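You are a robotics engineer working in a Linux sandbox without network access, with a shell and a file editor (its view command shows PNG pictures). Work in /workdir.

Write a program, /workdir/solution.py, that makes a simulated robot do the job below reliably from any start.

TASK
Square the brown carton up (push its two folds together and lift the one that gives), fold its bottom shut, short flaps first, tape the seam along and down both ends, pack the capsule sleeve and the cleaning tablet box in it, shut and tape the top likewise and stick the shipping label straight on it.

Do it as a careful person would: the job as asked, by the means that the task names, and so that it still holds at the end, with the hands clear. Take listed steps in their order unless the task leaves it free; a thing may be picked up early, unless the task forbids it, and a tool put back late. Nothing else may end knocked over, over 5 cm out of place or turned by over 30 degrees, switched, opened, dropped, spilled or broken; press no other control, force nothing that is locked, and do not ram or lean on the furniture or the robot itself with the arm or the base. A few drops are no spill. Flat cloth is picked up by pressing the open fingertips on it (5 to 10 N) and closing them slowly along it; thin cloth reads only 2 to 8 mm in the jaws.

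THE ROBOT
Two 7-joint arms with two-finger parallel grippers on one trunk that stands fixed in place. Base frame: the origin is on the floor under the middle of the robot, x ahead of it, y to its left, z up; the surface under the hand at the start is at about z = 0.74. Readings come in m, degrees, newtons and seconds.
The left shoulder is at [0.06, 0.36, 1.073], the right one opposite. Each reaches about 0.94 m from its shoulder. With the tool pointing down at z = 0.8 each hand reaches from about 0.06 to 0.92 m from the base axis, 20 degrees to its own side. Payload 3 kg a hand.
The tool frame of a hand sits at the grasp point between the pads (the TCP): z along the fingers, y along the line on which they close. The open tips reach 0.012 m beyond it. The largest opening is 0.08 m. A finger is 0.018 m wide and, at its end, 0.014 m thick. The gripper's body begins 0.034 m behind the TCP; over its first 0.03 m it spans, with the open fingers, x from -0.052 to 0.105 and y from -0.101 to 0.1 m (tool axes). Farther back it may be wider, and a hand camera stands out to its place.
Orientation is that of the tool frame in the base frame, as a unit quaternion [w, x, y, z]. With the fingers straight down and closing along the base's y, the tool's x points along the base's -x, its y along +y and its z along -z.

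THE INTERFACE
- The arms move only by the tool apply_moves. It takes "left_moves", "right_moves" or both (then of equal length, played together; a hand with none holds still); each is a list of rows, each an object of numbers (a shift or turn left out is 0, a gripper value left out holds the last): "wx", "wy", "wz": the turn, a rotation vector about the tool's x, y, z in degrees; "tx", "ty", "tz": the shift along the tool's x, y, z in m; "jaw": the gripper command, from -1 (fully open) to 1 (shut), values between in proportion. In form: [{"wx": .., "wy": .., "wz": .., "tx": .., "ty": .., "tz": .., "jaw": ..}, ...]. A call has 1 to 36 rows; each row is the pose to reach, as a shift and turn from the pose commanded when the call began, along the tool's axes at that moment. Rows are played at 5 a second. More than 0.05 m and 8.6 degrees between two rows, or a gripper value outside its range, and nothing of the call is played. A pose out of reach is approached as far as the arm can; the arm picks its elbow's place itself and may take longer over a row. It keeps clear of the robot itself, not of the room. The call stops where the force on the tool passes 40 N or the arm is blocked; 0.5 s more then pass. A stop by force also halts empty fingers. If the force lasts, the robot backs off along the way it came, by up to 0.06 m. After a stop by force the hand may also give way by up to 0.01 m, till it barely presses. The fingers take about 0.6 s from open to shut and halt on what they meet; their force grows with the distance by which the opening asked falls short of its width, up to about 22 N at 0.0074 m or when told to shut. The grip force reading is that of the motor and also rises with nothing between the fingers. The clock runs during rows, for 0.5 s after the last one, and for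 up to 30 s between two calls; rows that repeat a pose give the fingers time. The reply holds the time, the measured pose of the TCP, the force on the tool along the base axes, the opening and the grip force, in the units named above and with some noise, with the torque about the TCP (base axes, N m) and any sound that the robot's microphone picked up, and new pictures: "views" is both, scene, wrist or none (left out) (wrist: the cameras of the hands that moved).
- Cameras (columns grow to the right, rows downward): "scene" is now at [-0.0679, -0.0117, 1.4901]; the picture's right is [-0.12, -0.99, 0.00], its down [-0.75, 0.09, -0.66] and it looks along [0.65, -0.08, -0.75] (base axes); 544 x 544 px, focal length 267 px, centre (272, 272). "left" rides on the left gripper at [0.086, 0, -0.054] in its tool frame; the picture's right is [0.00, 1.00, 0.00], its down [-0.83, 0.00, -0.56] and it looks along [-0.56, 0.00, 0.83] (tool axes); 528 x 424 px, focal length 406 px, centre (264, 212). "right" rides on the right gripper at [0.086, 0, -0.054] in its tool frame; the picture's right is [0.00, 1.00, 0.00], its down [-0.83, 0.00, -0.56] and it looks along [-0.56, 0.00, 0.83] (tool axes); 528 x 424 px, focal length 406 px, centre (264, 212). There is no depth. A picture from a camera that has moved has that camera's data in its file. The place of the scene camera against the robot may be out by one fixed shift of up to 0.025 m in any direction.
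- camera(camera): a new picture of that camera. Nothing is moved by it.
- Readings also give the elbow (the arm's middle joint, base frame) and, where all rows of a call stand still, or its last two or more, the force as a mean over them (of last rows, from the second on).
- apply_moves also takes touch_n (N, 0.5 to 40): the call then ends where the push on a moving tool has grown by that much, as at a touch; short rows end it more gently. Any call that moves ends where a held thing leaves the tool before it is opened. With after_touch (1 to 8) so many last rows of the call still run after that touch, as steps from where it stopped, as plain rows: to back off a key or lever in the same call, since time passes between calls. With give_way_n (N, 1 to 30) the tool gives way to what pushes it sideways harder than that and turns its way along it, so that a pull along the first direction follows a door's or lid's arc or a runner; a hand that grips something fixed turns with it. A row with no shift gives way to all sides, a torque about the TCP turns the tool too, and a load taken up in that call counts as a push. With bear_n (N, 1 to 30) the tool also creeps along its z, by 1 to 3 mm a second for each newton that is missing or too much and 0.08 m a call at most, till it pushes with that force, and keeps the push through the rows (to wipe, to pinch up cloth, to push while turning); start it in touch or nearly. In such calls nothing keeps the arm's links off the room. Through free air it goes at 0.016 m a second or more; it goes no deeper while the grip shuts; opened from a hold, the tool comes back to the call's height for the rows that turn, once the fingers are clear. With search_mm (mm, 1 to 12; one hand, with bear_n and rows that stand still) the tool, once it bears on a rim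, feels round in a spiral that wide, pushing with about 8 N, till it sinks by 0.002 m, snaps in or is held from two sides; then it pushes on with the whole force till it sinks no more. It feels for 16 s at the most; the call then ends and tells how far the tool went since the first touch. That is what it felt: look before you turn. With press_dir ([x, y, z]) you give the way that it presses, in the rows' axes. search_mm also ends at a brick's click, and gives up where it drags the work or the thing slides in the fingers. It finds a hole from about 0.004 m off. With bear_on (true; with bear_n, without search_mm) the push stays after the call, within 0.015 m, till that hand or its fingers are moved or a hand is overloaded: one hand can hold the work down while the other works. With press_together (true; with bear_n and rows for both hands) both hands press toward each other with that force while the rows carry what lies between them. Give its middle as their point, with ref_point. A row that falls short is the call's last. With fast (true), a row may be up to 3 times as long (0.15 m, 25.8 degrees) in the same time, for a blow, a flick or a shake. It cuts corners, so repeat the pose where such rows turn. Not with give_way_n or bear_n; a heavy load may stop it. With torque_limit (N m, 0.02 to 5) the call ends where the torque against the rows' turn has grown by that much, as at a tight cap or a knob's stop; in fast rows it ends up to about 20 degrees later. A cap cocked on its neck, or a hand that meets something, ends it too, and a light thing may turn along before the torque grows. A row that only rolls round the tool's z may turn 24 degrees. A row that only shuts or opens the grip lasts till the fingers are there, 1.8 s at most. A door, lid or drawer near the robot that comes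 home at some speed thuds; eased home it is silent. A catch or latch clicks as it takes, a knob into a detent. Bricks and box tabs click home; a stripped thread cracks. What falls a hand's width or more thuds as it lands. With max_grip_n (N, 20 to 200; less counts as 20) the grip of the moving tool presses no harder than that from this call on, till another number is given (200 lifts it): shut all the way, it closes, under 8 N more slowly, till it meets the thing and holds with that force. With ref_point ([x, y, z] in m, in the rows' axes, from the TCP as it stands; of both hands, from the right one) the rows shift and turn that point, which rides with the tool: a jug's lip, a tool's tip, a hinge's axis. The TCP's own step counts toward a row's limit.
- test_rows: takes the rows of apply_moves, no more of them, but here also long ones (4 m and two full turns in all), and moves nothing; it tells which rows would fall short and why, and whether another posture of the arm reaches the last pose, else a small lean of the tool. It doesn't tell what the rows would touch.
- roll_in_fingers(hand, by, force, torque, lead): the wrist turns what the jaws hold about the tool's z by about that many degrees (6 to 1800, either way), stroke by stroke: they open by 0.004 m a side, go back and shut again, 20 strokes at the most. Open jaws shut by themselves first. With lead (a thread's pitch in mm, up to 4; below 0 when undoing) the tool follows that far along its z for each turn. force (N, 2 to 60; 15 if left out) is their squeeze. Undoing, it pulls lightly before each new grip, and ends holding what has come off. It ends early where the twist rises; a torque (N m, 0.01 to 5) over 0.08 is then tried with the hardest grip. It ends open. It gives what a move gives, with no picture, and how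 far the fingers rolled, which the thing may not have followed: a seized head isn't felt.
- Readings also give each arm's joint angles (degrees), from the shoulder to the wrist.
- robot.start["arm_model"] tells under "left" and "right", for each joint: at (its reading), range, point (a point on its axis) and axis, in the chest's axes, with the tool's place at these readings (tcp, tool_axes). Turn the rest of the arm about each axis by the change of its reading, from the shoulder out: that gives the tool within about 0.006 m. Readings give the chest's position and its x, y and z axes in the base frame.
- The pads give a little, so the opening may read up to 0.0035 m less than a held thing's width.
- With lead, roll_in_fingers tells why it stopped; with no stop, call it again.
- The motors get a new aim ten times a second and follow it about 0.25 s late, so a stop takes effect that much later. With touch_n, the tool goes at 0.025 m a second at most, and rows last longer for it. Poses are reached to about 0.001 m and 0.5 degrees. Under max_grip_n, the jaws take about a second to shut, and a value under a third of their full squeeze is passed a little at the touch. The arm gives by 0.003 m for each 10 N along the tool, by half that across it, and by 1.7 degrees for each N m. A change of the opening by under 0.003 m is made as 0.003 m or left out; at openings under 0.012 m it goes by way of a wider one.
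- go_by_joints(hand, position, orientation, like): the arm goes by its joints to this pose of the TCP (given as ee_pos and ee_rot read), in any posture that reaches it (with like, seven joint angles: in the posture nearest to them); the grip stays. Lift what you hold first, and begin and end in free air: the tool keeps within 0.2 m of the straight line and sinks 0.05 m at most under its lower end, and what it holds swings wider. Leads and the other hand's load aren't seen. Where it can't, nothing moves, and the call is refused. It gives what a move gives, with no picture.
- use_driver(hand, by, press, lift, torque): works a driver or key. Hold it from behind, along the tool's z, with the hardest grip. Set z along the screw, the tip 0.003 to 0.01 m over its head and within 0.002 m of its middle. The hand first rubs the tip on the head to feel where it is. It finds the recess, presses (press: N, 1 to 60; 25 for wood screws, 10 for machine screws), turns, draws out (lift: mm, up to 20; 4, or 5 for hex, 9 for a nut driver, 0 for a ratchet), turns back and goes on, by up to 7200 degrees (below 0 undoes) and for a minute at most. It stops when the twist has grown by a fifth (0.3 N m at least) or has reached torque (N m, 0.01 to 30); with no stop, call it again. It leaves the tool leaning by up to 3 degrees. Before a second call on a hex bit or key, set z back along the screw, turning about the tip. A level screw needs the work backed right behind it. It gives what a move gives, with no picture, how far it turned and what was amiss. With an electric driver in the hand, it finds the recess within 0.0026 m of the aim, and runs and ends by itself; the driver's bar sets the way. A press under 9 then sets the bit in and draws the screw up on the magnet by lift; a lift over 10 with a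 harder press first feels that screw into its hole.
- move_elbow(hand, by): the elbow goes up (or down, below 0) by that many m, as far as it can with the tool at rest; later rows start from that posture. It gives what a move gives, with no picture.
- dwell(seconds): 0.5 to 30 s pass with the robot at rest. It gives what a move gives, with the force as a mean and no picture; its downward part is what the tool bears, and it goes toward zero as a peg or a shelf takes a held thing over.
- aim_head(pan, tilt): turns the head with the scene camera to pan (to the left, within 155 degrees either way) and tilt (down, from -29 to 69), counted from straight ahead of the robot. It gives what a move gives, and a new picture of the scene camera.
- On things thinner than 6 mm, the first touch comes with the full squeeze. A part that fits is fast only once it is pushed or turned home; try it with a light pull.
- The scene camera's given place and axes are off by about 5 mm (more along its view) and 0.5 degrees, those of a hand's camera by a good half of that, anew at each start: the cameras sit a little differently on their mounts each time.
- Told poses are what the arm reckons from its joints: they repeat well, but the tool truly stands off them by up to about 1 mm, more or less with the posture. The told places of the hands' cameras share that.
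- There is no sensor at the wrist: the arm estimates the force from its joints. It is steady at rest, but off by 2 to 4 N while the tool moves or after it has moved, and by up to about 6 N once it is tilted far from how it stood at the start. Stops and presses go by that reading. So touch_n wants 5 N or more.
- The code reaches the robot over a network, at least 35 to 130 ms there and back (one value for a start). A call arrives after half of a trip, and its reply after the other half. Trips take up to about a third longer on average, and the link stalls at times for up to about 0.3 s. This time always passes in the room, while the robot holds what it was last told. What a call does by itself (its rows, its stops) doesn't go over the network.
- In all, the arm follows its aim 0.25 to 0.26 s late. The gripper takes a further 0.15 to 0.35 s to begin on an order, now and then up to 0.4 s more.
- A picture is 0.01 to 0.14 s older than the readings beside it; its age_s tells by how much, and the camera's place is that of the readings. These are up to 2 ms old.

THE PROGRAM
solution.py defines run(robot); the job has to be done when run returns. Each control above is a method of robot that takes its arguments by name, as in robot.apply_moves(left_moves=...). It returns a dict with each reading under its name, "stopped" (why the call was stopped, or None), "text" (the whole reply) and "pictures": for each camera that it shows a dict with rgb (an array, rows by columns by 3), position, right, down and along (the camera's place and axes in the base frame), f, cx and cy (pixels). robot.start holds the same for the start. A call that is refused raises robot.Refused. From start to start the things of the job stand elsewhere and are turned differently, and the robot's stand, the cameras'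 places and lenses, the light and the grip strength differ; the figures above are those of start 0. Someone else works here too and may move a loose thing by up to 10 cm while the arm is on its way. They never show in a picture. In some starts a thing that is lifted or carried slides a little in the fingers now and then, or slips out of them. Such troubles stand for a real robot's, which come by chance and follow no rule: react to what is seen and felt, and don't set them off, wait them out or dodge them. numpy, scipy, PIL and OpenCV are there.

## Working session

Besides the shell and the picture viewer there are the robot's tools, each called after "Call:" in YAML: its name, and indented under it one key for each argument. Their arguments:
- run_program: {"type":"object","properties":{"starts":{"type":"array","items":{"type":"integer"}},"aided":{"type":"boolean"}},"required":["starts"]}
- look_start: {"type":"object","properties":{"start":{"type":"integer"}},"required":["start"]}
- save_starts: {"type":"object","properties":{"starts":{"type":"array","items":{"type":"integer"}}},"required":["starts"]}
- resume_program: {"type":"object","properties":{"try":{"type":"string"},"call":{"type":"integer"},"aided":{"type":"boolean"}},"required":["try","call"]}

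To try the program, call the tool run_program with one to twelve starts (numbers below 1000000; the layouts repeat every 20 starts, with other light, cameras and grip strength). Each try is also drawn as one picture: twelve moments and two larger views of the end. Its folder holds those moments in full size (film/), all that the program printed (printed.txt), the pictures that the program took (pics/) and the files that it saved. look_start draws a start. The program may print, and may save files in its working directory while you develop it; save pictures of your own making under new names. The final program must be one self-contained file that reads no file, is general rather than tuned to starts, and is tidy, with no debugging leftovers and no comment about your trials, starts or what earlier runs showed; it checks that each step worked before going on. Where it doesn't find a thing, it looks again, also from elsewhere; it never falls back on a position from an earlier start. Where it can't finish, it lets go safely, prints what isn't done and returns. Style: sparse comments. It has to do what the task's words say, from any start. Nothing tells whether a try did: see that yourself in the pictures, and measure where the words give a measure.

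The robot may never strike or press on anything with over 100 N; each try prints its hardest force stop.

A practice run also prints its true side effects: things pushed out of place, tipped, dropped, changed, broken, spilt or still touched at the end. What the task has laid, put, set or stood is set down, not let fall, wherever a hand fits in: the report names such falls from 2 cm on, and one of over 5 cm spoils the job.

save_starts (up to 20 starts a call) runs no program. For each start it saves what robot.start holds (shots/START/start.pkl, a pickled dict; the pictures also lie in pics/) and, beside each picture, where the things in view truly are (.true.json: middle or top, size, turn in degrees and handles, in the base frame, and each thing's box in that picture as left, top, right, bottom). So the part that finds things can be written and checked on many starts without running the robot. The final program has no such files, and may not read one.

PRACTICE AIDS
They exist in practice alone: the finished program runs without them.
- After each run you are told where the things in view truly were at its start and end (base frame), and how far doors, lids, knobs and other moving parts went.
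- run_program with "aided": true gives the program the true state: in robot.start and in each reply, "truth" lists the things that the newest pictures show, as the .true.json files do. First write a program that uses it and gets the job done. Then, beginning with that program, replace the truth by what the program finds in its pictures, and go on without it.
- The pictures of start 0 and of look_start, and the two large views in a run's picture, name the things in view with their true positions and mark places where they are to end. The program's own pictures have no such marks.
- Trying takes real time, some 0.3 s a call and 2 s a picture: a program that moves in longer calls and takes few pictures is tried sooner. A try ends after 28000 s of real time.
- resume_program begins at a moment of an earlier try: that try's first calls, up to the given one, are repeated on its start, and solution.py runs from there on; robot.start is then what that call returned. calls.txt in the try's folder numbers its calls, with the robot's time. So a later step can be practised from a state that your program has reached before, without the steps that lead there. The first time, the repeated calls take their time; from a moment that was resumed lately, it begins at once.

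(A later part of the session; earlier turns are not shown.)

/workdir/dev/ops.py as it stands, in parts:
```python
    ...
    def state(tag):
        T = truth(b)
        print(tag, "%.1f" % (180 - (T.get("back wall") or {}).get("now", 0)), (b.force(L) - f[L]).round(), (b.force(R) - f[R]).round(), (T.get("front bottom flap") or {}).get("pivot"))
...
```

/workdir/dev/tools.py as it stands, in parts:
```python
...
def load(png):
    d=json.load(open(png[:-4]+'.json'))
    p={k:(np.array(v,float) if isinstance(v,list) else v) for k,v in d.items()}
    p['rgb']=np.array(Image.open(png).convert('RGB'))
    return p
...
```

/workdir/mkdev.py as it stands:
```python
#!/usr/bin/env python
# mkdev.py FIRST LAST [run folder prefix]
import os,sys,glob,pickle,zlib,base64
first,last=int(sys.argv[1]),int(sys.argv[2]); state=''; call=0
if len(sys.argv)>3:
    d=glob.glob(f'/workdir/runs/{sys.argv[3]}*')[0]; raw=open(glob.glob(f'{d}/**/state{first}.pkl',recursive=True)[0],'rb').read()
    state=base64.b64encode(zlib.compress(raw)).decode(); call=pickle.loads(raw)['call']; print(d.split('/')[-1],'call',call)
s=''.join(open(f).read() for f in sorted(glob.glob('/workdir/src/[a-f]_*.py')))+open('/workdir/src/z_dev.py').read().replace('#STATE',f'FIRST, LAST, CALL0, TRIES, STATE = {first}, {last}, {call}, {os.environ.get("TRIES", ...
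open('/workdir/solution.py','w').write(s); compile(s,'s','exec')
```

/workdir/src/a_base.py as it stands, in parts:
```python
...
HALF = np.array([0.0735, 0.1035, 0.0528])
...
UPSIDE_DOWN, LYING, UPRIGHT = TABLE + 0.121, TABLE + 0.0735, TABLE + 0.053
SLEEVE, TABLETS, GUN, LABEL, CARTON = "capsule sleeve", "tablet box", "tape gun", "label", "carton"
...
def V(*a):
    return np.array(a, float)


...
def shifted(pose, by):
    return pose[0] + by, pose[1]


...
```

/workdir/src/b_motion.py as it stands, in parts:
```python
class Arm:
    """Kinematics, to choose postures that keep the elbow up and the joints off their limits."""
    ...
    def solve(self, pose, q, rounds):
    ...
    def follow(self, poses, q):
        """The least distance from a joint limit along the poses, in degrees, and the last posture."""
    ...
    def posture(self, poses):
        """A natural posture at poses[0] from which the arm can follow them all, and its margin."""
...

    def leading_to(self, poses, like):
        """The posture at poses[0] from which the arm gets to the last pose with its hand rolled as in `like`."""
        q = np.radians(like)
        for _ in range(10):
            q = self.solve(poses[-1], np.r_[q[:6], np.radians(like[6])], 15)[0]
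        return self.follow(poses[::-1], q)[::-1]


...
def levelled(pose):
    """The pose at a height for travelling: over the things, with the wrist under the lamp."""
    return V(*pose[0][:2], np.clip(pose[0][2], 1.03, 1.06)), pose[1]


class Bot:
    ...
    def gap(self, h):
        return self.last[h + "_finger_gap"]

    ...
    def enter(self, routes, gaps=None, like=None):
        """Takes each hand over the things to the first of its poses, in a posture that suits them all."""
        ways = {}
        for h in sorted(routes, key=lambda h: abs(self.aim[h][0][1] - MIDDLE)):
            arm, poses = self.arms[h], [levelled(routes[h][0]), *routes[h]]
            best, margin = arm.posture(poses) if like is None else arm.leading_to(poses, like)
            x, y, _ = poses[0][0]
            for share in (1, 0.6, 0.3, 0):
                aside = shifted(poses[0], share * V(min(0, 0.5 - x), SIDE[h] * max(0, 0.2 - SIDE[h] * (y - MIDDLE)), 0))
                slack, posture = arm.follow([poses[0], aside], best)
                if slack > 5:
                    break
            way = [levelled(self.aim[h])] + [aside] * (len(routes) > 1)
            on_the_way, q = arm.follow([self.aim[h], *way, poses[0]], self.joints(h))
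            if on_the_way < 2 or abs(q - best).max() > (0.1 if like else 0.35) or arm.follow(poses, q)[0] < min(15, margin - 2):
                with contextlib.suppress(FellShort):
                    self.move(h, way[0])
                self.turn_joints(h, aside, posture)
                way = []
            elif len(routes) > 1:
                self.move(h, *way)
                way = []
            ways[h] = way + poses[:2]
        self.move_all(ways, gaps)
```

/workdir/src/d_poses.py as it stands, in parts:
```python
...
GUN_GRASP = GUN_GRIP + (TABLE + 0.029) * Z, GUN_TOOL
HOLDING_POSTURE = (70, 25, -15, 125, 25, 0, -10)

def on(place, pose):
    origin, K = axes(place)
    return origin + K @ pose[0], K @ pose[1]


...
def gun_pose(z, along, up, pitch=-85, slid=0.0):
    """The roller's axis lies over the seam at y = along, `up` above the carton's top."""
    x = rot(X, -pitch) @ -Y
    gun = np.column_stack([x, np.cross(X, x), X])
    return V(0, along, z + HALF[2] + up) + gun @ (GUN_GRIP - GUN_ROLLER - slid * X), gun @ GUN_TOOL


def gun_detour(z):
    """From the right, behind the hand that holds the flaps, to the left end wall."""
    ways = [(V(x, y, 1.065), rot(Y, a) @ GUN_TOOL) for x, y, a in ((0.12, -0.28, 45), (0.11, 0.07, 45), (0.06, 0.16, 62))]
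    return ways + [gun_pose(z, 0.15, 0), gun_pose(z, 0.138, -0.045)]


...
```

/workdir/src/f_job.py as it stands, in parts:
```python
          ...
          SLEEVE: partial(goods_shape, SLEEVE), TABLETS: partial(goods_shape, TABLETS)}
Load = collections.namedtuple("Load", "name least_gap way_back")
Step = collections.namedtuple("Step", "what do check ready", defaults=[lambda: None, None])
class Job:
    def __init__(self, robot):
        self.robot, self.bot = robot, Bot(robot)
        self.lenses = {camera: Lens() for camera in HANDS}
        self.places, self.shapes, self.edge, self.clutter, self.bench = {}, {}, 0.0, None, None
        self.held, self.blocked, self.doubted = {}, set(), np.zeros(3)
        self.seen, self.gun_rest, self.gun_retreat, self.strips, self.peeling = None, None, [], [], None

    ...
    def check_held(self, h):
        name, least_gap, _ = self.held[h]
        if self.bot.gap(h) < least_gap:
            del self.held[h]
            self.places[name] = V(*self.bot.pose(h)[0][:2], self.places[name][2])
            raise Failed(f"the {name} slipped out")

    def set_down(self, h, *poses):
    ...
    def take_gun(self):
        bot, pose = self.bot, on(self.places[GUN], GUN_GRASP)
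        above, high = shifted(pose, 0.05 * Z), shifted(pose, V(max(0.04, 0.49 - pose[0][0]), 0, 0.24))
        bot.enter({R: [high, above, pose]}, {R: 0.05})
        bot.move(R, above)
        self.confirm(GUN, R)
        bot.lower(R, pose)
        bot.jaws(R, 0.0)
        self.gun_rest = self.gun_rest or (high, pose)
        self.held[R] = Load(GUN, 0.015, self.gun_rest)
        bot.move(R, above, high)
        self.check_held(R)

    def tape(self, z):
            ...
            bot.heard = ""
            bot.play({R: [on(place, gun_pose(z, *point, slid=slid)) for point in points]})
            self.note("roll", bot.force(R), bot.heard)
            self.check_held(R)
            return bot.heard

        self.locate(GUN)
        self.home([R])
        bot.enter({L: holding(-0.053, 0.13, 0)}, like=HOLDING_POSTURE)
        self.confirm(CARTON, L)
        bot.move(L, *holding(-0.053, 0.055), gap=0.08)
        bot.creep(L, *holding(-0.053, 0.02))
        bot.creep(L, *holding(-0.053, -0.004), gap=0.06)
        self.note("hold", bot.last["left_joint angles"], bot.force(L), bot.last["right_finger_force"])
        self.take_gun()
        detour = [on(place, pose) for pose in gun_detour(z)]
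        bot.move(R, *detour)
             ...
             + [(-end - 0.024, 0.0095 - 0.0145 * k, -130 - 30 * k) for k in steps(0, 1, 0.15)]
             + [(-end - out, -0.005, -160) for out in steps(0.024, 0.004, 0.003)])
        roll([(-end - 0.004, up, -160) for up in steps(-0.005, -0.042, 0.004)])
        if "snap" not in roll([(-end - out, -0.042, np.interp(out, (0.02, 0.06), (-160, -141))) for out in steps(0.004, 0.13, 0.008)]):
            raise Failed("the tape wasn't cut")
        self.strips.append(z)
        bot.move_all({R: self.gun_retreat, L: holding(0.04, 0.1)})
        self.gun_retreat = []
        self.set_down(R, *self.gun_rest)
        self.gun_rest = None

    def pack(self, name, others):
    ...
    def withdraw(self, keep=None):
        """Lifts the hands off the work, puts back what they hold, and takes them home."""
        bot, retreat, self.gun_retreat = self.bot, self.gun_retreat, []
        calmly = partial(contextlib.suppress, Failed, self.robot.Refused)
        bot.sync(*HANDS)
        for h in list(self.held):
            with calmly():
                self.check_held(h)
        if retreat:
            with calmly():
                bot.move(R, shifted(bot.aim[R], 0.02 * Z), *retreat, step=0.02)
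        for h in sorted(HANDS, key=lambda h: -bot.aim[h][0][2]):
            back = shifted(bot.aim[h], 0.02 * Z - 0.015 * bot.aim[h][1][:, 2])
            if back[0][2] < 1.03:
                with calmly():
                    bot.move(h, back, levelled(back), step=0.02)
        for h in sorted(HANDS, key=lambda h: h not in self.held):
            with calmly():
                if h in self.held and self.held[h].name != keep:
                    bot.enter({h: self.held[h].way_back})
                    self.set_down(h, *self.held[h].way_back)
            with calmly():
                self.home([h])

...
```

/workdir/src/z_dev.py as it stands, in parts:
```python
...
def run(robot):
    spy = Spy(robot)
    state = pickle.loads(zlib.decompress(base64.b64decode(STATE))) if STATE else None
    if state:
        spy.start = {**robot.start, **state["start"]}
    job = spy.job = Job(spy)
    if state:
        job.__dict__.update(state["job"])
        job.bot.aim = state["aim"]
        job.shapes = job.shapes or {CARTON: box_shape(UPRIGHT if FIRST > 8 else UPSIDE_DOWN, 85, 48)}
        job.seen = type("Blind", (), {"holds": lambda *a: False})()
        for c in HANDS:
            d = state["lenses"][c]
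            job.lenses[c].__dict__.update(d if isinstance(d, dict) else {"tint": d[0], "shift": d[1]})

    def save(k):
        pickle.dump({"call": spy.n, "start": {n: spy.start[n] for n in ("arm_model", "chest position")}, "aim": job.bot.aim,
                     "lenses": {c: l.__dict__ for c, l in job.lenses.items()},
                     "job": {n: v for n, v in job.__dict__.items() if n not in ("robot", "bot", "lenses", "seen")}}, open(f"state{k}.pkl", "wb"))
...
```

```bash
cd /workdir && cat > dev/k12.py <<'E'
import pickle,glob,sys
exec(''.join(open(f).read() for f in sorted(glob.glob('/workdir/src/[a-f]_*.py'))))
np.set_printoptions(precision=3,suppress=True,linewidth=200)
st=pickle.load(open('/workdir/runs/100_start121/state14.pkl','rb'))
arm=Arm(st['start']['arm_model'][R],np.array(st['start']['chest position']))
bench=V(0.425,-0.08,0); z=UPSIDE_DOWN; e=HALF[1]
tp=[on(bench,p) for p in gun_detour(z)+[gun_pose(z,e,0.02),gun_pose(z,0.05,0.01),gun_pose(z,-0.09,0.01,-130),gun_pose(z,-e-0.024,-0.005,-160),gun_pose(z,-e-0.004,-0.042,-160),gun_pose(z,-e-0.13,-0.042,-141),gun_pose(z,-e-0.13,0.05,-110)]]
D=lambda q:str(np.degrees(q).round().astype(int))
for gun in ((0.326,-0.357,3),(0.351,-0.444,5),(0.37,-0.459,10),(0.344,-0.492,16),(0.343,-0.428,2),(0.361,-0.516,-1),(0.402,-0.492,2),(0.426,-0.392,-4),(0.456,-0.327,-9)):
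    pose=on(gun,GUN_GRASP); above=shifted(pose,0.05*Z); high=shifted(pose,V(max(0.04,0.49-pose[0][0]),0,0.24))
    poses=[levelled(high),high,above,pose]
    q,m=arm.posture(poses); m1,q1=arm.follow(poses,q); m2,q2=arm.follow([pose,above,high],q1); m3,q3=arm.follow([high]+tp,q2); m4,q4=arm.follow([tp[-1],high,above,pose],q3)
    print(gun,'natural %.0f'%m,D(q1),'%.0f %.0f %.0f'%(m2,m3,m4),D(q4))
    for j2 in (-50,-62):
        q=np.radians([-70,j2,65,150,65,60,-50])
        for _ in range(10):
            q[1]=np.radians(j2); q,_=arm.solve(poses[0],q,15)
        m1,q1=arm.follow(poses,q); m2,q2=arm.follow([pose,above,high],q1); m3,q3=arm.follow([high]+tp,q2); m4,q4=arm.follow([tp[-1],high,above,pose],q3)
        print('    ',j2,D(q),'%.0f'%m1,D(q1),'%.0f %.0f %.0f'%(m2,m3,m4),D(q4))
E
python dev/k12.py
```

```text
(0.326, -0.357, 3) natural -11 [ 10  -7  -7 174   9  -6  -9] -33 16 -13 [  6  -7  -6 174  -2  -6  -1]
     -50 [-62 -50  62 151  60  54 -44] 9 [-90 -43 119 160 126  32 -88] 9 10 -185 [-164   -8  164  152 -156   -3  119]
     -62 [-70 -62  66 150  69  65 -49] 7 [-78 -59 115 163 126  47 -76] 7 16 8 [  28   19  -17  151  155    7 -146]
(0.351, -0.444, 5) natural 7 [  34   23  -34  152  124   15 -124] 6 18 8 [   6   20   -9  148  133    7 -140]
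     -50 [-77 -50  63 149  63  58 -60] 14 [-111  -42  119  156  119   36 -103] 13 14 3 [-49  27  35 167  18 -26 -41]
     -62 [-84 -62  66 148  72  70 -65] 12 [-100  -59  113  158  121   52  -93] 12 16 -12 [-68  41  58 162  50 -33 -76]
(0.37, -0.459, 10) natural 10 [  14   21  -17  148  119   11 -130] 11 19 11 [  -7   21    1  146  126    5 -141]
     -50 [-80 -50  63 148  64  61 -68] 16 [-116  -42  119  153  115   38 -107] 16 15 8 [-29  23   5 163 -21 -22 -14]
     -62 [-87 -62  66 147  72  72 -72] 15 [-104  -60  112  155  118   54  -98] 15 16 5 [-67  38  56 159  51 -28 -82]
(0.344, -0.492, 16) natural 11 [   8   19  -18  152  114   14 -137] 10 21 11 [ -13   18    1  150  118    8 -144]
     -50 [-87 -50  64 146  65  65 -78] 14 [-119  -43  116  156  113   43 -118] 14 16 12 [ -33   20   19  147  125    3 -156]
     -62 [-94 -62  67 145  73  76 -82] 13 [-109  -60  111  158  117   59 -110] 13 16 3 [ -81   44   64  159   60  -30 -106]
(0.343, -0.428, 2) natural 1 [ 132  -28 -143  168   22  -30  -40] -20 -20 -15 [ 18  30 -39 165 -43 -33  25]
     -50 [-74 -50  62 150  63  57 -55] 12 [-108  -41  119  157  121   35 -100] 11 13 -15 [-162  -30  141  165  -43  -33   25]
     -62 [-81 -62  66 149  71  68 -59] 10 [-96 -59 113 160 122  50 -88] 10 16 -21 [-64  39  56 165  45 -33 -65]
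(0.361, -0.516, -1) natural 13 [  -2   22  -11  146  118    9 -129] 13 21 13 [ -21   22    6  143  125    3 -140]
     -50 [-93 -50  66 145  65  61 -65] 19 [-125  -45  118  151  114   40 -104] 18 16 7 [-73  36  53 157  51 -26 -79]
     -62 [-99 -62  68 145  73  72 -69] 17 [-115  -61  112  153  117   55  -96] 18 16 9 [-70  33  49 158  44 -24 -71]
(0.402, -0.492, 2) natural 16 [ -10   24    1  140  115    3 -126] 16 21 6 [-66  40  55 149  65 -27 -91]
     -50 [-89 -50  66 146  65  60 -65] 22 [-123  -47  120  147  111   39  -99] 21 16 14 [-48  27  30 157  19 -18 -44]
     -62 [-95 -62  68 145  73  71 -68] 22 [-113  -63  113  149  115   54  -92] 22 16 19 [-143  -31  137  145  109   22 -107]
(0.426, -0.392, -4) natural 14 [ -7  25   3 157   3 -19  -4] 14 21 13 [  0  25  -7 157 -10 -19   8]
     -50 [-76 -50  68 146  63  55 -43] 22 [-109  -48  122  146  112   32  -78] 22 13 8 [ -28   27   12  137 -126    1  111]
     -62 [-81 -62  70 145  71  66 -48] 22 [-98 -64 114 147 115  47 -70] 23 16 21 [-128  -34  138  143  113   17  -88]
(0.456, -0.327, -9) natural 15 [ 31  31 -35 147 -54 -18  66] 15 21 12 [ -13   27    6  137 -107    3  107]
     -50 [-74 -50  74 141  61  53 -29] 27 [-102  -51  123  141  107   30  -58] 27 14 -43 [-159  -16  164  155   19   -7    0]
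     -62 [-79 -62  74 140  70  64 -33] 28 [-92 -66 115 142 111  44 -52] 28 16 27 [-113  -42  132  140  105   19  -63]
```

```bash
cd /workdir && python - <<'E'
import re
def sub(f,a,b,n=1):
    s=open(f).read(); assert s.count(a)>=1,(f,a); open(f,'w').write(s.replace(a,b) if n==0 else s.replace(a,b,n))
sub('src/b_motion.py','''    def leading_to(self, poses, like):
        """The posture at poses[0] from which the arm gets to the last pose with its hand rolled as in `like`."""
        q = np.radians(like)
        for _ in range(10):
            q = self.solve(poses[-1], np.r_[q[:6], np.radians(like[6])], 15)[0]
        return self.follow(poses[::-1], q)[::-1]
''','''    def leading_to(self, poses, like, joint):
        """The posture at poses[0] from which the arm gets to the last pose with one joint as in `like`."""
        q = np.radians(like)
        for _ in range(10):
            q[joint] = np.radians(like[joint])
            q = self.solve(poses[-1], q, 15)[0]
        return self.follow(poses[::-1], q)[::-1]
''')
sub('src/b_motion.py','arm.leading_to(poses, like)','arm.leading_to(poses, *like)')
sub('src/d_poses.py','HOLDING_POSTURE = (70, 25, -15, 125, 25, 0, -10)','''WRIST_CLEAR = (70, 25, -15, 125, 25, 0, -10), 6
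ELBOW_OUT = (-95, -54, 116, 158, 120, 44, -92), 1''')
sub('src/f_job.py','like=HOLDING_POSTURE','like=WRIST_CLEAR')
sub('src/f_job.py','''Load = collections.namedtuple("Load", "name least_gap way_back")''','''Load = collections.namedtuple("Load", "name least_gap way_back like", defaults=[None])''')
sub('src/f_job.py','''        name, least_gap, _ = self.held[h]
        if self.bot.gap(h) < least_gap:
''','''        name, least_gap, *_ = self.held[h]
        if self.bot.gap(h) < least_gap or "left the tool" in str(self.bot.last["stopped"]):
''')
sub('src/f_job.py','''        bot.enter({R: [high, above, pose]}, {R: 0.05})
''','''        like = ELBOW_OUT if bot.arms[R].posture([high, above, pose])[1] < 9 else None
        bot.enter({R: [high, above, pose]}, {R: 0.05}, like)
''')
sub('src/f_job.py','''        self.gun_rest = self.gun_rest or (high, pose)
        self.held[R] = Load(GUN, 0.015, self.gun_rest)
''','''        self.held[R] = self.gun_load = self.gun_load or Load(GUN, 0.015, (high, pose), like)
''')
sub('src/f_job.py','''        self.set_down(R, *self.gun_rest)
        self.gun_rest = None
''','''        if self.gun_load.like:
            bot.enter({R: self.gun_load.way_back}, like=self.gun_load.like)
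        self.set_down(R, *self.gun_load.way_back)
''')
sub('src/f_job.py','self.seen, self.gun_rest, self.gun_retreat','self.seen, self.gun_load, self.gun_retreat')
sub('src/f_job.py','bot.enter({h: self.held[h].way_back})','bot.enter({h: self.held[h].way_back}, like=self.held[h].like)')
E
grep -n "gun_rest" src/*.py dev/e1.py; cat > dev/k13.py <<'E'
import pickle,glob,sys
exec(''.join(open(f).read() for f in sorted(glob.glob('/workdir/src/[a-f]_*.py'))))
st=pickle.load(open('/workdir/runs/100_start121/state14.pkl','rb'))
arm=Arm(st['start']['arm_model'][R],np.array(st['start']['chest position']))
D=lambda q:str(np.degrees(q).round().astype(int))
for gun in ((0.326,-0.357,3),(0.351,-0.444,5),(0.37,-0.459,10),(0.344,-0.492,16),(0.343,-0.428,2),(0.361,-0.516,-1),(0.402,-0.492,2),(0.426,-0.392,-4),(0.456,-0.327,-9)):
    pose=on(gun,GUN_GRASP); above=shifted(pose,0.05*Z); high=shifted(pose,V(max(0.04,0.49-pose[0][0]),0,0.24))
    for poses in ([levelled(high),high,above,pose],[levelled(high),high,pose]):
        q,m=arm.leading_to(poses,*ELBOW_OUT); m1,q1=arm.follow(poses,q)
        print(gun,'%.0f'%arm.posture(poses[1:])[1],'%.0f %.0f'%(m,m1),D(q),D(q1))
E
python dev/k13.py
```

```text
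dev/e1.py:71:    self.set_down(R, shifted(self.gun_rest, GUN_LIFT), self.gun_rest)
dev/e1.py:72:    self.gun_rest = None
(0.326, -0.357, 3) -12 7 9 [-62 -50  62 151  60  54 -44] [-90 -43 119 160 126  32 -89]
(0.326, -0.357, 3) -0 11 12 [-62 -50  62 151  60  54 -44] [-92 -41 120 160 126  30 -90]
(0.351, -0.444, 5) 7 13 14 [-77 -50  62 149  63  58 -60] [-112  -41  119  156  119   36 -104]
(0.351, -0.444, 5) 9 15 16 [-77 -50  63 149  64  59 -61] [-112  -42  119  156  119   36 -103]
(0.37, -0.459, 10) 10 16 16 [-80 -50  63 148  64  61 -68] [-116  -42  119  153  115   38 -107]
(0.37, -0.459, 10) 12 18 18 [-80 -50  63 148  64  61 -68] [-116  -42  119  153  115   38 -107]
(0.344, -0.492, 16) 11 13 14 [-88 -51  65 146  67  66 -79] [-117  -45  115  156  114   46 -117]
(0.344, -0.492, 16) 12 16 16 [-88 -51  64 146  66  65 -79] [-118  -44  116  156  114   44 -118]
(0.343, -0.428, 2) 1 11 12 [-74 -50  62 150  62  56 -55] [-108  -41  119  157  121   34 -100]
(0.343, -0.428, 2) 7 14 14 [-74 -50  62 150  63  57 -55] [-108  -41  119  157  121   34 -100]
(0.361, -0.516, -1) 13 18 19 [-92 -48  66 146  64  59 -64] [-127  -43  120  151  113   37 -105]
(0.361, -0.516, -1) 14 20 21 [-92 -48  66 146  64  59 -65] [-127  -43  120  151  113   38 -105]
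(0.402, -0.492, 2) 16 22 22 [-87 -47  65 146  63  58 -63] [-127  -43  122  146  111   35 -100]
(0.402, -0.492, 2) 17 23 23 [-87 -47  65 146  63  58 -63] [-126  -43  122  146  111   35 -100]
(0.426, -0.392, -4) 14 22 22 [-73 -45  67 146  59  51 -41] [-115  -41  127  145  112   25  -82]
(0.426, -0.392, -4) 14 23 23 [-73 -46  67 146  59  51 -41] [-115  -41  127  145  112   25  -82]
(0.456, -0.327, -9) 16 27 27 [-71 -43  72 141  55  48 -25] [-112  -42  132  140  105   19  -63]
(0.456, -0.327, -9) 16 28 27 [-71 -44  72 141  55  48 -25] [-112  -42  132  140  105   19  -63]
```

```bash
cd /workdir && python - <<'E'
def sub(f,a,b,n=1):
    s=open(f).read(); assert s.count(a)>=1,(f,a); open(f,'w').write(s.replace(a,b) if n==0 else s.replace(a,b,n))
sub('src/d_poses.py','(-95, -54, 116, 158, 120, 44, -92)','(-90, -60, 115, 158, 120, 48, -88)')
sub('src/f_job.py','''        self.set_down(R, *self.gun_load.way_back)
''','''        self.set_down(R, *self.gun_load.way_back)
        self.gun_load = None
''')
sub('src/z_dev.py','''        job.bot.aim = state["aim"]
''','''        job.bot.aim = state["aim"]
        job.__dict__.pop("gun_rest", None)
''')
E
./mkdev.py 14 15 100_start121
```

```text
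100_start121 call 326
```

Call:
resume_program:
  try: "100_start121"
  call: 326
  aided: true

```text
start 121: the program ran to its end; ended at 928 s after 61 calls; force stops 0; side effects: capsule sleeve was let fall 2 cm into its place; picture: runs/105_start121/film.png
truly, at the start (base frame, m): capsule sleeve middle [0.601, 0.11, 0.76], turned -64.0 degrees; brown carton inside top [0.351, 0.055, 0.813], turned -68.0 degrees; cleaning tablet box middle [0.61, -0.183, 0.757], turned -57.0 degrees; shipping label middle [0.474, 0.31, 0.815], turned -96.0 degrees; long dark post middle [0.565, 0.455, 0.832], turned -90.0 degrees; label feeder middle [0.5, 0.307, 0.777], turned -96.0 degrees; long dark post middle [0.565, 0.505, 0.832], turned -90.0 degrees; leaflet middle [0.801, -0.138, 0.873], turned -97.0 degrees; brass thumb nut middle [0.485, 0.46, 0.75], turned -90.0 degrees; short pale post middle [0.565, 0.555, 0.818], turned -90.0 degrees; brown carton left top flap middle [0.457, 0.131, 0.748], turned to 0.0 degrees (shut 90.0, open 0.0); brass thumb nut middle [0.485, 0.515, 0.75], turned -90.0 degrees; post rack middle [0.565, 0.53, 0.758], turned -90.0 degrees; brown carton front top flap middle [0.472, 0.105, 0.742], turned to 0.0 degrees (shut 90.0, open 0.0); short pale post middle [0.565, 0.605, 0.818], turned -90.0 degrees; brown carton back top flap middle [0.525, -0.025, 0.751], turned to 0.0 degrees (shut 90.0, open 0.0)
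truly, at the end (base frame, m): brown carton middle [0.499, -0.05, 0.792], turned -89.0 degrees; shipping label middle [0.474, 0.31, 0.815], turned -96.0 degrees; brown carton right top flap middle [0.428, -0.118, 0.839], turned to 90.0 degrees (shut 90.0, open 0.0); brown carton left top flap middle [0.426, 0.014, 0.839], turned to 90.0 degrees (shut 90.0, open 0.0); brown carton right wall middle [0.429, -0.154, 0.792], turned to 89.8 degrees (shut 90.0, open 0.0); brown carton left wall middle [0.425, 0.05, 0.792], turned to 89.8 degrees (shut 90.0, open 0.0); red tape gun middle [0.423, -0.335, 0.769], turned 3.0 degrees; brown carton front top flap middle [0.463, -0.051, 0.843], turned to 90.3 degrees (shut 90.0, open 0.0); brown carton back top flap middle [0.391, -0.052, 0.843], turned to 90.3 degrees (shut 90.0, open 0.0); brown carton left bottom flap middle [0.426, 0.014, 0.745], turned to 89.7 degrees (shut 90.0, open 0.0); brown carton back wall middle [0.355, -0.053, 0.792], turned to 90.2 degrees (shut 90.0, open 0.0); label feeder middle [0.5, 0.307, 0.777], turned -96.0 degrees; long dark post middle [0.565, 0.455, 0.832], turned -90.0 degrees; leaflet middle [0.801, -0.138, 0.873], turned -97.0 degrees; brass thumb nut middle [0.485, 0.46, 0.75], turned -90.0 degrees; folded orange t-shirt middle [0.472, -0.585, 0.791], turned -90.0 degrees
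truly, parts that move: brown carton left top flap turns from 90 (shut) to 0 (open) degrees: 0 at the start, 0 to 90 on the way, 90 at the end; brown carton front top flap turns from 90 (shut) to 0 (open) degrees: 0 at the start, 0 to 90.3 on the way, 90.3 at the end; brown carton back top flap turns from 90 (shut) to 0 (open) degrees: 0 at the start, 0 to 90.3 on the way, 90.3 at the end; brown carton right top flap turns from 90 (shut) to 0 (open) degrees: 86.1 at the start, 86.1 to 90 on the way, 90 at the end; brown carton back wall turns from 90 (shut) to 0 (open) degrees: 90.1 at the start, 90.1 to 90.2 on the way, 90.2 at the end; brown carton left wall turns from 90 (shut) to 0 (open) degrees: 89.9 at the start, 89.8 to 89.9 on the way, 89.8 at the end; brown carton front bottom flap turns from 90 (shut) to 0 (open) degrees: 90.1 at the start, 90.1 to 90.1 on the way, 90.1 at the end; brown carton right wall turns from 90 (shut) to 0 (open) degrees: 89.9 at the start, 89.8 to 89.9 on the way, 89.8 at the end
14 tape the top t0 c326
  tap 0.326 -0.357 [3.2] m0.86 err -3 1 0.2 
  confirm car [ 0 -2 2] 0.7501
  hold [ 70 26 -11 132 38 -5 -22] [-3 0 7] 0.0000
  confirm tap [0. 0. 0.] 0.8429
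  gun [ 19 63 38 57 20 117 60] 21.7000
  roll [ 2 4 -5] heard: rip, rip
  roll [ 2 1 -3] 
  slid 0.0012 7.3000
  roll [ 0 2 11] heard: rip, rip, rip
  roll [0 2 1] heard: rip, rip, rip, rip
  roll [ 1 -4 -4] heard: rip
  roll [ 0 -5 -3] heard: rip, rip
  roll [ 1 0 -3] heard: snap
  car 0.427 -0.051 [ 1.7 90.  83.5] m0.96 err 1 1 0.5 bt90 bw90 lt90 lw90
  tails [0.449 0.309]
END 15
```

```bash
cd /workdir && grep -E "  J |!" runs/105_start121/log.txt | cut -c1-150; ls runs/105_start121/pics | tail -12; cat dev/mont.py
```

```text
  J 328 l 55 -8 -9 129 15 65 35 > -2 -42 2 158 2 63 -1 low 1.04 lamp 0.10
  J 334 l -2 -42 2 158 2 63 -1 > 78 -36 -53 158 -50 25 22 low 1.02 lamp 0.18
  J 341 r -15 -38 -2 156 -2 63 -16 > -66 -56 64 151 65 59 -47 low 1.02 lamp 0.95
  J 370 r -32 22 37 106 5 128 -3 > -66 -56 64 151 64 59 -47 low 1.02 lamp 0.95
  J 377 r -64 -54 63 151 63 57 -46 > -16 -38 -2 156 -1 62 -16 low 1.02 lamp 0.95
  J 380 l 82 -12 -39 146 -24 16 19 > 37 -21 -5 142 12 68 24 low 1.02 lamp 0.13
376_right.json
376_right.png
381_left.json
381_left.png
389_right.json
389_right.png
429_left.json
429_left.png
433_left.json
433_left.png
434_right.json
434_right.png
import sys
from PIL import Image, ImageDraw
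out=sys.argv[1]; cols=int(sys.argv[2]); scale=float(sys.argv[3]); fs=sys.argv[4:]
ims=[]
for f in fs:
    rotate=f.endswith(':r')
    f=f[:-2] if rotate else f
    im=Image.open(f).convert('RGB')
    if rotate: im=im.rotate(180)
    im=im.resize((int(im.width*scale),int(im.height*scale)),Image.LANCZOS)
    ImageDraw.Draw(im).text((3,3),f.split('/')[-1],fill=(255,255,0))
    ims.append(im)
W=max(i.width for i in ims);H=max(i.height for i in ims)
m=Image.new('RGB',(W*cols,H*((len(ims)+cols-1)//cols)))
for j,im in enumerate(ims): m.paste(im,((j%cols)*W,(j//cols)*H))
m.save(out)
```

```bash
cd /workdir && python dev/mont.py /tmp/m.png 3 0.8 runs/105_start121/pics/429_left.png runs/105_start121/pics/433_left.png runs/105_start121/pics/434_right.png
```

```text
(no output)
```

View /tmp/m.png

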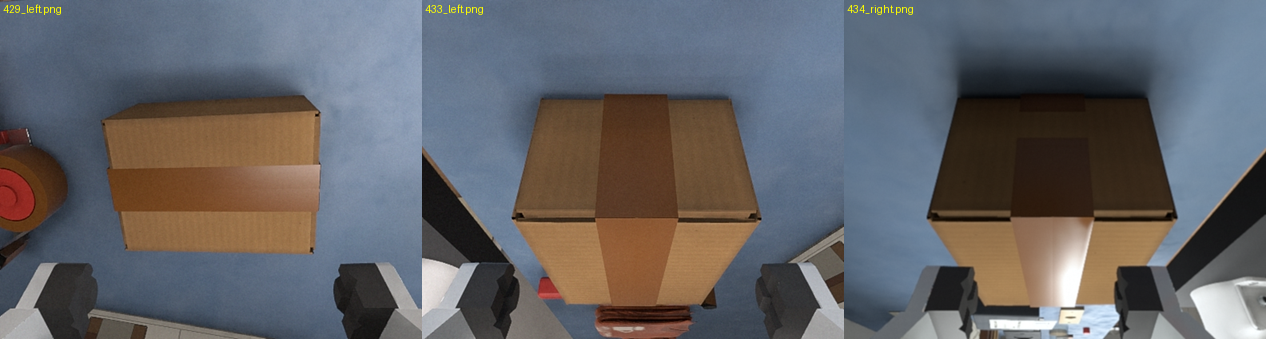

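```bash
cd /workdir && cp -r src src_ctx11a && ./mkdev.py 0 16
```

```text
(no output)
```

Call:
run_program:
  starts: [215,216,218,219]
  aided: true

```text
start 215: the program ran to its end; ended at 1159 s after 467 calls; force stops 1, the hardest at 40 N; side effects: cleaning tablet box was let fall 3 cm into its place; picture: runs/106_start215/film.png
truly, at the start (base frame, m): capsule sleeve middle [0.592, -0.025, 0.76], turned -98.0 degrees; brown carton inside top [0.351, -0.081, 0.813], turned -100.0 degrees; cleaning tablet box middle [0.608, -0.246, 0.757], turned 132.0 degrees; shipping label middle [0.494, 0.165, 0.815], turned -65.0 degrees; red tape gun middle [0.436, -0.408, 0.769], turned 2.0 degrees; brown carton back top flap middle [0.456, -0.242, 0.751], turned to 0.0 degrees (shut 90.0, open 0.0); brown carton back wall middle [0.37, -0.227, 0.751], turned to 178.0 degrees (shut 90.0, open 0.0); label feeder middle [0.518, 0.176, 0.777], turned -65.0 degrees; long dark post middle [0.565, 0.405, 0.832], turned -90.0 degrees; brown carton front top flap middle [0.48, -0.104, 0.742], turned to 0.0 degrees (shut 90.0, open 0.0); brown carton back bottom flap middle [0.285, -0.212, 0.751], turned to 0.0 degrees (shut 90.0, open 0.0); long dark post middle [0.565, 0.455, 0.832], turned -90.0 degrees; brown carton left top flap middle [0.481, -0.073, 0.748], turned to 0.0 degrees (shut 90.0, open 0.0); folded orange t-shirt middle [0.472, -0.635, 0.791], turned -90.0 degrees; leaflet middle [0.79, -0.16, 0.873], turned -87.0 degrees; folded orange t-shirt middle [0.472, -0.64, 0.771], turned -89.0 degrees
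truly, at the end (base frame, m): brown carton middle [0.517, -0.128, 0.792], turned -89.0 degrees; shipping label middle [0.471, -0.125, 0.845], turned 2.0 degrees; long dark post middle [0.565, 0.405, 0.832], turned -90.0 degrees; red tape gun middle [0.434, -0.446, 0.769], turned 12.0 degrees; long dark post middle [0.565, 0.455, 0.832], turned -90.0 degrees; folded orange t-shirt middle [0.472, -0.635, 0.791], turned -89.0 degrees; brass thumb nut middle [0.485, 0.41, 0.75], turned -90.0 degrees; short pale post middle [0.565, 0.505, 0.818], turned -90.0 degrees; brass thumb nut middle [0.485, 0.465, 0.75], turned -90.0 degrees; brown carton right top flap middle [0.447, -0.196, 0.839], turned to 90.0 degrees (shut 90.0, open 0.0); folded orange t-shirt middle [0.473, -0.641, 0.771], turned -88.0 degrees; pale shelf middle [0.37, 0.52, 0.745], turned -90.0 degrees; brown carton right wall middle [0.447, -0.232, 0.792], turned to 89.8 degrees (shut 90.0, open 0.0); label feeder middle [0.518, 0.176, 0.777], turned -66.0 degrees; folded orange t-shirt middle [0.471, -0.634, 0.75], turned -91.0 degrees; short pale post middle [0.565, 0.555, 0.818], turned -90.0 degrees
truly, parts that move: brown carton back top flap turns from 90 (shut) to 0 (open) degrees: 0 at the start, -111.6 to 90.3 on the way, 90.3 at the end; brown carton back wall turns from 90 (shut) to 0 (open) degrees: 178 at the start, 47.2 to 178 on the way, 90.2 at the end; brown carton front top flap turns from 90 (shut) to 0 (open) degrees: 0 at the start, -112.1 to 90.3 on the way, 90.3 at the end; brown carton back bottom flap turns from 90 (shut) to 0 (open) degrees: 0 at the start, 0 to 90.4 on the way, 90 at the end; brown carton left top flap turns from 90 (shut) to 0 (open) degrees: 0 at the start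, 0 to 136 on the way, 90 at the end; brown carton right wall turns from 90 (shut) to 0 (open) degrees: 2 at the start, 2 to 89.9 on the way, 89.8 at the end; brown carton left wall turns from 90 (shut) to 0 (open) degrees: 2 at the start, 2 to 132.8 on the way, 89.8 at the end; brown carton right top flap turns from 90 (shut) to 0 (open) degrees: -0 at the start, -0.9 to 90 on the way, 90 at the end
  MOVED gun calls 100 101 t195 [ 0.428 -0.396  0.783] [ 0.432 -0.441  0.769] tcp 0.15>0.33
Trouble in the step 'square the carton up': the carton isn't square
  TROUBLE c110 ['see_tube']
  ! 126 stopped in row 6 (right hand): the force on the tool passed its limit at 40 N (the readings are from
Trouble in the step 'square the carton up': the arm was stopped: stopped in row 6 (right hand): the force on the tool passed its limit at 40 N (the readings are from after the stop); the commanded pose is now the measured one
  TROUBLE c126 ['square', 'slide_carton', 'creep', 'play', 'take']
END 16

start 216: the program ran to its end; ended at 1037 s after 428 calls; force stops 0; side effects: cleaning tablet box was let fall 3 cm into its place; picture: runs/106_start216/film.png
truly, at the start (base frame, m): capsule sleeve middle [0.713, 0.102, 0.76], turned 95.0 degrees; brown carton inside top [0.461, 0.026, 0.813], turned -110.0 degrees; cleaning tablet box middle [0.661, -0.162, 0.757], turned -107.0 degrees; shipping label middle [0.593, 0.273, 0.815], turned -94.0 degrees; long dark post middle [0.665, 0.455, 0.832], turned -90.0 degrees; label feeder middle [0.619, 0.272, 0.777], turned -94.0 degrees; long dark post middle [0.665, 0.505, 0.832], turned -90.0 degrees; red tape gun middle [0.551, -0.324, 0.769], turned -9.0 degrees; brass thumb nut middle [0.585, 0.46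, 0.75], turned -90.0 degrees; short pale post middle [0.665, 0.555, 0.818], turned -90.0 degrees; brown carton back top flap middle [0.536, -0.15, 0.751], turned to 0.0 degrees (shut 90.0, open 0.0); brass thumb nut middle [0.585, 0.515, 0.75], turned -90.0 degrees; post rack middle [0.665, 0.53, 0.758], turned -90.0 degrees; short pale post middle [0.665, 0.605, 0.818], turned -90.0 degrees; brown carton back wall middle [0.455, -0.121, 0.751], turned to 178.0 degrees (shut 90.0, open 0.0); leaflet middle [0.907, -0.124, 0.873], turned -93.0 degrees
truly, at the end (base frame, m): brown carton middle [0.497, -0.052, 0.793], turned -92.0 degrees; shipping label middle [0.451, -0.048, 0.845], turned -2.0 degrees; folded orange t-shirt middle [0.572, -0.585, 0.791], turned -90.0 degrees; folded orange t-shirt middle [0.572, -0.59, 0.771], turned -89.0 degrees; long dark post middle [0.665, 0.455, 0.832], turned -90.0 degrees; red tape gun middle [0.554, -0.324, 0.769], turned -9.0 degrees; label feeder middle [0.619, 0.272, 0.777], turned -94.0 degrees; folded orange t-shirt middle [0.571, -0.583, 0.75], turned -91.0 degrees; pale shelf middle [0.47, 0.57, 0.745], turned -90.0 degrees; brass thumb nut middle [0.585, 0.515, 0.75], turned -90.0 degrees; brown carton right wall middle [0.421, -0.152, 0.792], turned to 89.8 degrees (shut 90.0, open 0.0); brown carton right top flap middle [0.423, -0.116, 0.839], turned to 90.0 degrees (shut 90.0, open 0.0); brown carton left wall middle [0.428, 0.052, 0.792], turned to 89.8 degrees (shut 90.0, open 0.0); brown carton left top flap middle [0.427, 0.016, 0.839], turned to 90.0 degrees (shut 90.0, open 0.0); short pale post middle [0.665, 0.555, 0.818], turned -90.0 degrees
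truly, parts that move: brown carton back top flap turns from 90 (shut) to 0 (open) degrees: 0 at the start, -111.3 to 90.3 on the way, 90.3 at the end; brown carton back wall turns from 90 (shut) to 0 (open) degrees: 178 at the start, 47.9 to 178 on the way, 90.2 at the end; brown carton left wall turns from 90 (shut) to 0 (open) degrees: 2 at the start, 2 to 132.1 on the way, 89.8 at the end; brown carton left bottom flap turns from 90 (shut) to 0 (open) degrees: 0 at the start, 0 to 148.6 on the way, 89.7 at the end; brown carton front bottom flap turns from 90 (shut) to 0 (open) degrees: 0 at the start, 0 to 90.4 on the way, 90.1 at the end; brown carton back bottom flap turns from 90 (shut) to 0 (open) degrees: 0 at the start, 0 to 90.4 on the way, 90.1 at the end; brown carton right top flap turns from 90 (shut) to 0 (open) degrees: -0 at the start, -1.4 to 135.2 on the way, 90 at the end; brown carton right wall turns from 90 (shut) to 0 (open) degrees: 2 at the start, 2 to 132.1 on the way, 89.8 at the end
  ! 234 the left wrist leant on something, up to 65 N
Trouble in the step 'pack the tablet box': the arm was stopped: stopped (left hand): the arm was blocked; the commanded pose is now the measured one
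  TROUBLE c234 ['pack', 'take_goods', 'alone', 'home', 'enter', 'turn_joints', 'take']
  ! 306 stopped in row 4 (right hand): the held thing left the tool; the commanded pose is now the measured 
Trouble in the step 'tape the top': the arm was stopped: stopped in row 4 (right hand): the held thing left the tool; the commanded pose is now the measured one
  TROUBLE c306 ['tape', 'take_gun', 'move', 'move_all', 'play', 'take']
  tap 0.454 -0.329 [-7.3] m0.63 err 2 1 -0.3 
END 16

start 218: the program ran to its end; ended at 1052 s after 422 calls; force stops 0; side effects: capsule sleeve was let fall 2 cm into its place; picture: runs/106_start218/film.png
truly, at the start (base frame, m): brown carton middle [0.48, -0.129, 0.742], turned -84.0 degrees; capsule sleeve middle [0.475, 0.128, 0.76], turned 164.0 degrees; brown carton inside top [0.435, -0.134, 0.813], turned -84.0 degrees; cleaning tablet box middle [0.711, -0.261, 0.757], turned 133.0 degrees; shipping label middle [0.664, 0.19, 0.815], turned -90.0 degrees; brown carton back bottom flap middle [0.409, -0.277, 0.751], turned to 0.0 degrees (shut 90.0, open 0.0); brown carton back wall middle [0.495, -0.268, 0.751], turned to 178.0 degrees (shut 90.0, open 0.0); brown carton back top flap middle [0.581, -0.259, 0.751], turned to 0.0 degrees (shut 90.0, open 0.0); label feeder middle [0.69, 0.19, 0.777], turned -90.0 degrees; brown carton front bottom flap middle [0.394, -0.138, 0.742], turned to 0.0 degrees (shut 90.0, open 0.0); brown carton left bottom flap middle [0.395, -0.108, 0.748], turned to 0.0 degrees (shut 90.0, open 0.0); long dark post middle [0.665, 0.355, 0.832], turned -90.0 degrees; brown carton left wall middle [0.477, -0.099, 0.748], turned to 2.0 degrees (shut 90.0, open 0.0); brown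 carton front top flap middle [0.566, -0.119, 0.742], turned to 0.0 degrees (shut 90.0, open 0.0); brown carton left top flap middle [0.558, -0.09, 0.748], turned to 0.0 degrees (shut 90.0, open 0.0); long dark post middle [0.665, 0.405, 0.832], turned -90.0 degrees
truly, at the end (base frame, m): brown carton middle [0.546, -0.166, 0.792], turned -91.0 degrees; shipping label middle [0.505, -0.159, 0.845], turned -1.0 degrees; brown carton right top flap middle [0.472, -0.23, 0.839], turned to 90.0 degrees (shut 90.0, open 0.0); brown carton right wall middle [0.472, -0.266, 0.792], turned to 89.8 degrees (shut 90.0, open 0.0); pale shelf middle [0.47, 0.47, 0.745], turned -90.0 degrees; long dark post middle [0.665, 0.355, 0.832], turned -90.0 degrees; long dark post middle [0.665, 0.405, 0.832], turned -90.0 degrees; brass thumb nut middle [0.585, 0.36, 0.75], turned -90.0 degrees; brown carton back top flap middle [0.438, -0.164, 0.843], turned to 90.3 degrees (shut 90.0, open 0.0); brass thumb nut middle [0.585, 0.415, 0.75], turned -90.0 degrees; red tape gun middle [0.605, -0.48, 0.769], turned -2.0 degrees; brown carton front top flap middle [0.51, -0.165, 0.843], turned to 90.3 degrees (shut 90.0, open 0.0); short pale post middle [0.665, 0.455, 0.818], turned -90.0 degrees; folded orange t-shirt middle [0.572, -0.685, 0.791], turned -90.0 degrees; brown carton back wall middle [0.402, -0.163, 0.792], turned to 90.2 degrees (shut 90.0, open 0.0); small carafe middle [0.495, 0.615, 0.774], turned -90.0 degrees
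truly, parts that move: brown carton back bottom flap turns from 90 (shut) to 0 (open) degrees: 0 at the start, 0 to 90.4 on the way, 90 at the end; brown carton back wall turns from 90 (shut) to 0 (open) degrees: 178 at the start, 47.6 to 178 on the way, 90.2 at the end; brown carton back top flap turns from 90 (shut) to 0 (open) degrees: 0 at the start, -110.9 to 90.3 on the way, 90.3 at the end; brown carton front bottom flap turns from 90 (shut) to 0 (open) degrees: 0 at the start, 0 to 90.4 on the way, 90 at the end; brown carton left bottom flap turns from 90 (shut) to 0 (open) degrees: 0 at the start, 0 to 149.4 on the way, 89.7 at the end; brown carton left wall turns from 90 (shut) to 0 (open) degrees: 2 at the start, 2 to 132.4 on the way, 89.8 at the end; brown carton front top flap turns from 90 (shut) to 0 (open) degrees: 0 at the start, -110.5 to 90.3 on the way, 90.3 at the end; brown carton left top flap turns from 90 (shut) to 0 (open) degrees: 0 at the start, 0 to 135.7 on the way, 90 at the end
Trouble in the step 'tape the bottom': the tape doesn't run down both ends
  TROUBLE c160 ['see_tape']
END 16

start 219: the program ran to its end; ended at 80 s after 41 calls; force stops 0; side effects: none; picture: runs/106_start219/film.png
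truly, at the start (base frame, m): brown carton middle [0.487, 0.055, 0.742], turned -67.0 degrees; capsule sleeve middle [0.706, 0.147, 0.76], turned -70.0 degrees; brown carton inside top [0.446, 0.037, 0.813], turned -67.0 degrees; cleaning tablet box middle [0.697, -0.166, 0.757], turned 49.0 degrees; shipping label middle [0.539, 0.261, 0.815], turned -57.0 degrees; label feeder middle [0.561, 0.275, 0.777], turned -57.0 degrees; brown carton back wall middle [0.543, -0.074, 0.751], turned to 178.0 degrees (shut 90.0, open 0.0); red tape gun middle [0.576, -0.333, 0.769], turned 3.0 degrees; brown carton back bottom flap middle [0.463, -0.108, 0.751], turned to 0.0 degrees (shut 90.0, open 0.0); brown carton back top flap middle [0.622, -0.04, 0.751], turned to 0.0 degrees (shut 90.0, open 0.0); brown carton left top flap middle [0.551, 0.115, 0.748], turned to 0.0 degrees (shut 90.0, open 0.0); brown carton left wall middle [0.475, 0.082, 0.748], turned to 2.0 degrees (shut 90.0, open 0.0); brown carton front top flap middle [0.566, 0.089, 0.742], turned to 0.0 degrees (shut 90.0, open 0.0); brown carton left bottom flap middle [0.399, 0.05, 0.748], turned to 0.0 degrees (shut 90.0, open 0.0); long dark post middle [0.665, 0.505, 0.832], turned -90.0 degrees; brown carton front bottom flap middle [0.408, 0.02, 0.742], turned to 0.0 degrees (shut 90.0, open 0.0)
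truly, at the end (base frame, m): brown carton middle [0.487, 0.055, 0.742], turned -67.0 degrees; capsule sleeve middle [0.706, 0.147, 0.76], turned -70.0 degrees; brown carton inside top [0.446, 0.037, 0.813], turned -67.0 degrees; cleaning tablet box middle [0.697, -0.166, 0.757], turned 49.0 degrees; shipping label middle [0.539, 0.261, 0.815], turned -57.0 degrees; folded orange t-shirt middle [0.572, -0.535, 0.791], turned -90.0 degrees; label feeder middle [0.561, 0.275, 0.777], turned -57.0 degrees; folded orange t-shirt middle [0.572, -0.54, 0.771], turned -89.0 degrees; folded orange t-shirt middle [0.571, -0.533, 0.75], turned -91.0 degrees; red tape gun middle [0.576, -0.333, 0.769], turned 3.0 degrees; long dark post middle [0.665, 0.505, 0.832], turned -90.0 degrees; brass thumb nut middle [0.585, 0.51, 0.75], turned -90.0 degrees; long dark post middle [0.665, 0.555, 0.832], turned -90.0 degrees; pale shelf middle [0.47, 0.62, 0.745], turned -90.0 degrees; brass thumb nut middle [0.585, 0.565, 0.75], turned -90.0 degrees; brown carton left wall middle [0.475, 0.082, 0.748], turned to 2.0 degrees (shut 90.0, open 0.0)
truly, parts that move: brown carton back wall turns from 90 (shut) to 0 (open) degrees: 178 at the start, 178 to 178 on the way, 178 at the end; brown carton back bottom flap turns from 90 (shut) to 0 (open) degrees: 0 at the start, 0 to 0 on the way, 0 at the end; brown carton back top flap turns from 90 (shut) to 0 (open) degrees: 0 at the start, 0 to 0 on the way, 0 at the end; brown carton left top flap turns from 90 (shut) to 0 (open) degrees: 0 at the start, 0 to 0 on the way, 0 at the end; brown carton left wall turns from 90 (shut) to 0 (open) degrees: 2 at the start, 2 to 2 on the way, 2 at the end; brown carton front top flap turns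 from 90 (shut) to 0 (open) degrees: 0 at the start, 0 to 0 on the way, 0 at the end; brown carton left bottom flap turns from 90 (shut) to 0 (open) degrees: 0 at the start, 0 to 0 on the way, 0 at the end; brown carton front bottom flap turns from 90 (shut) to 0 (open) degrees: 0 at the start, 0 to 0 on the way, 0 at the end
  ! 11 left hand out of reach, approached as far as the arm can: row 16 (row 16: the arm is stretched; short by 0.01 m and 1.0 degrees)
Trouble in the step 'make room': the left arm fell short
  TROUBLE c11 ['make_room', 'locate', 'look', 'alone', 'enter', 'turn_joints', 'move', 'move_all', 'play']
  ! 14 the left wrist leant on something, up to 81 N
  ! 15 the left wrist leant on something, up to 23 N
  ! 16 left hand out of reach, approached as far as the arm can: row 7 (row 7: the arm is stretched; short by 0.007 m and 1.0 degrees)
Trouble in the step 'make room': the left arm fell short
  TROUBLE c16 ['make_room', 'locate', 'look', 'alone', 'enter', 'turn_joints', 'move', 'move_all', 'play']
  ! 22 left hand out of reach, approached as far as the arm can: row 17 (row 17: the arm is stretched; short by 0.013 m and 1.0 degrees)
Trouble in the step 'make room': the left arm fell short
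  TROUBLE c22 ['make_room', 'locate', 'look', 'alone', 'enter', 'turn_joints', 'move', 'move_all', 'play']
  ! 25 the left wrist leant on something, up to 72 N
  ! 27 left hand out of reach, approached as far as the arm can: row 7 (row 7: the arm is stretched; short by 0.014 m and 1.0 degrees)
Trouble in the step 'make room': the left arm fell short
  TROUBLE c27 ['make_room', 'locate', 'look', 'alone', 'enter', 'turn_joints', 'move', 'move_all', 'play']
  ! 30 the left wrist leant on something, up to 70 N
  ! 31 the left wrist leant on something, up to 4 N
  ! 32 left hand out of reach, approached as far as the arm can: row 7 (row 7: the arm is stretched; short by 0.016 m and 2.0 degrees)
Trouble in the step 'make room': the left arm fell short
  TROUBLE c32 ['make_room', 'locate', 'look', 'alone', 'enter', 'turn_joints', 'move', 'move_all', 'play']
  ! 35 the left wrist leant on something, up to 82 N
GAVE UP 1
```

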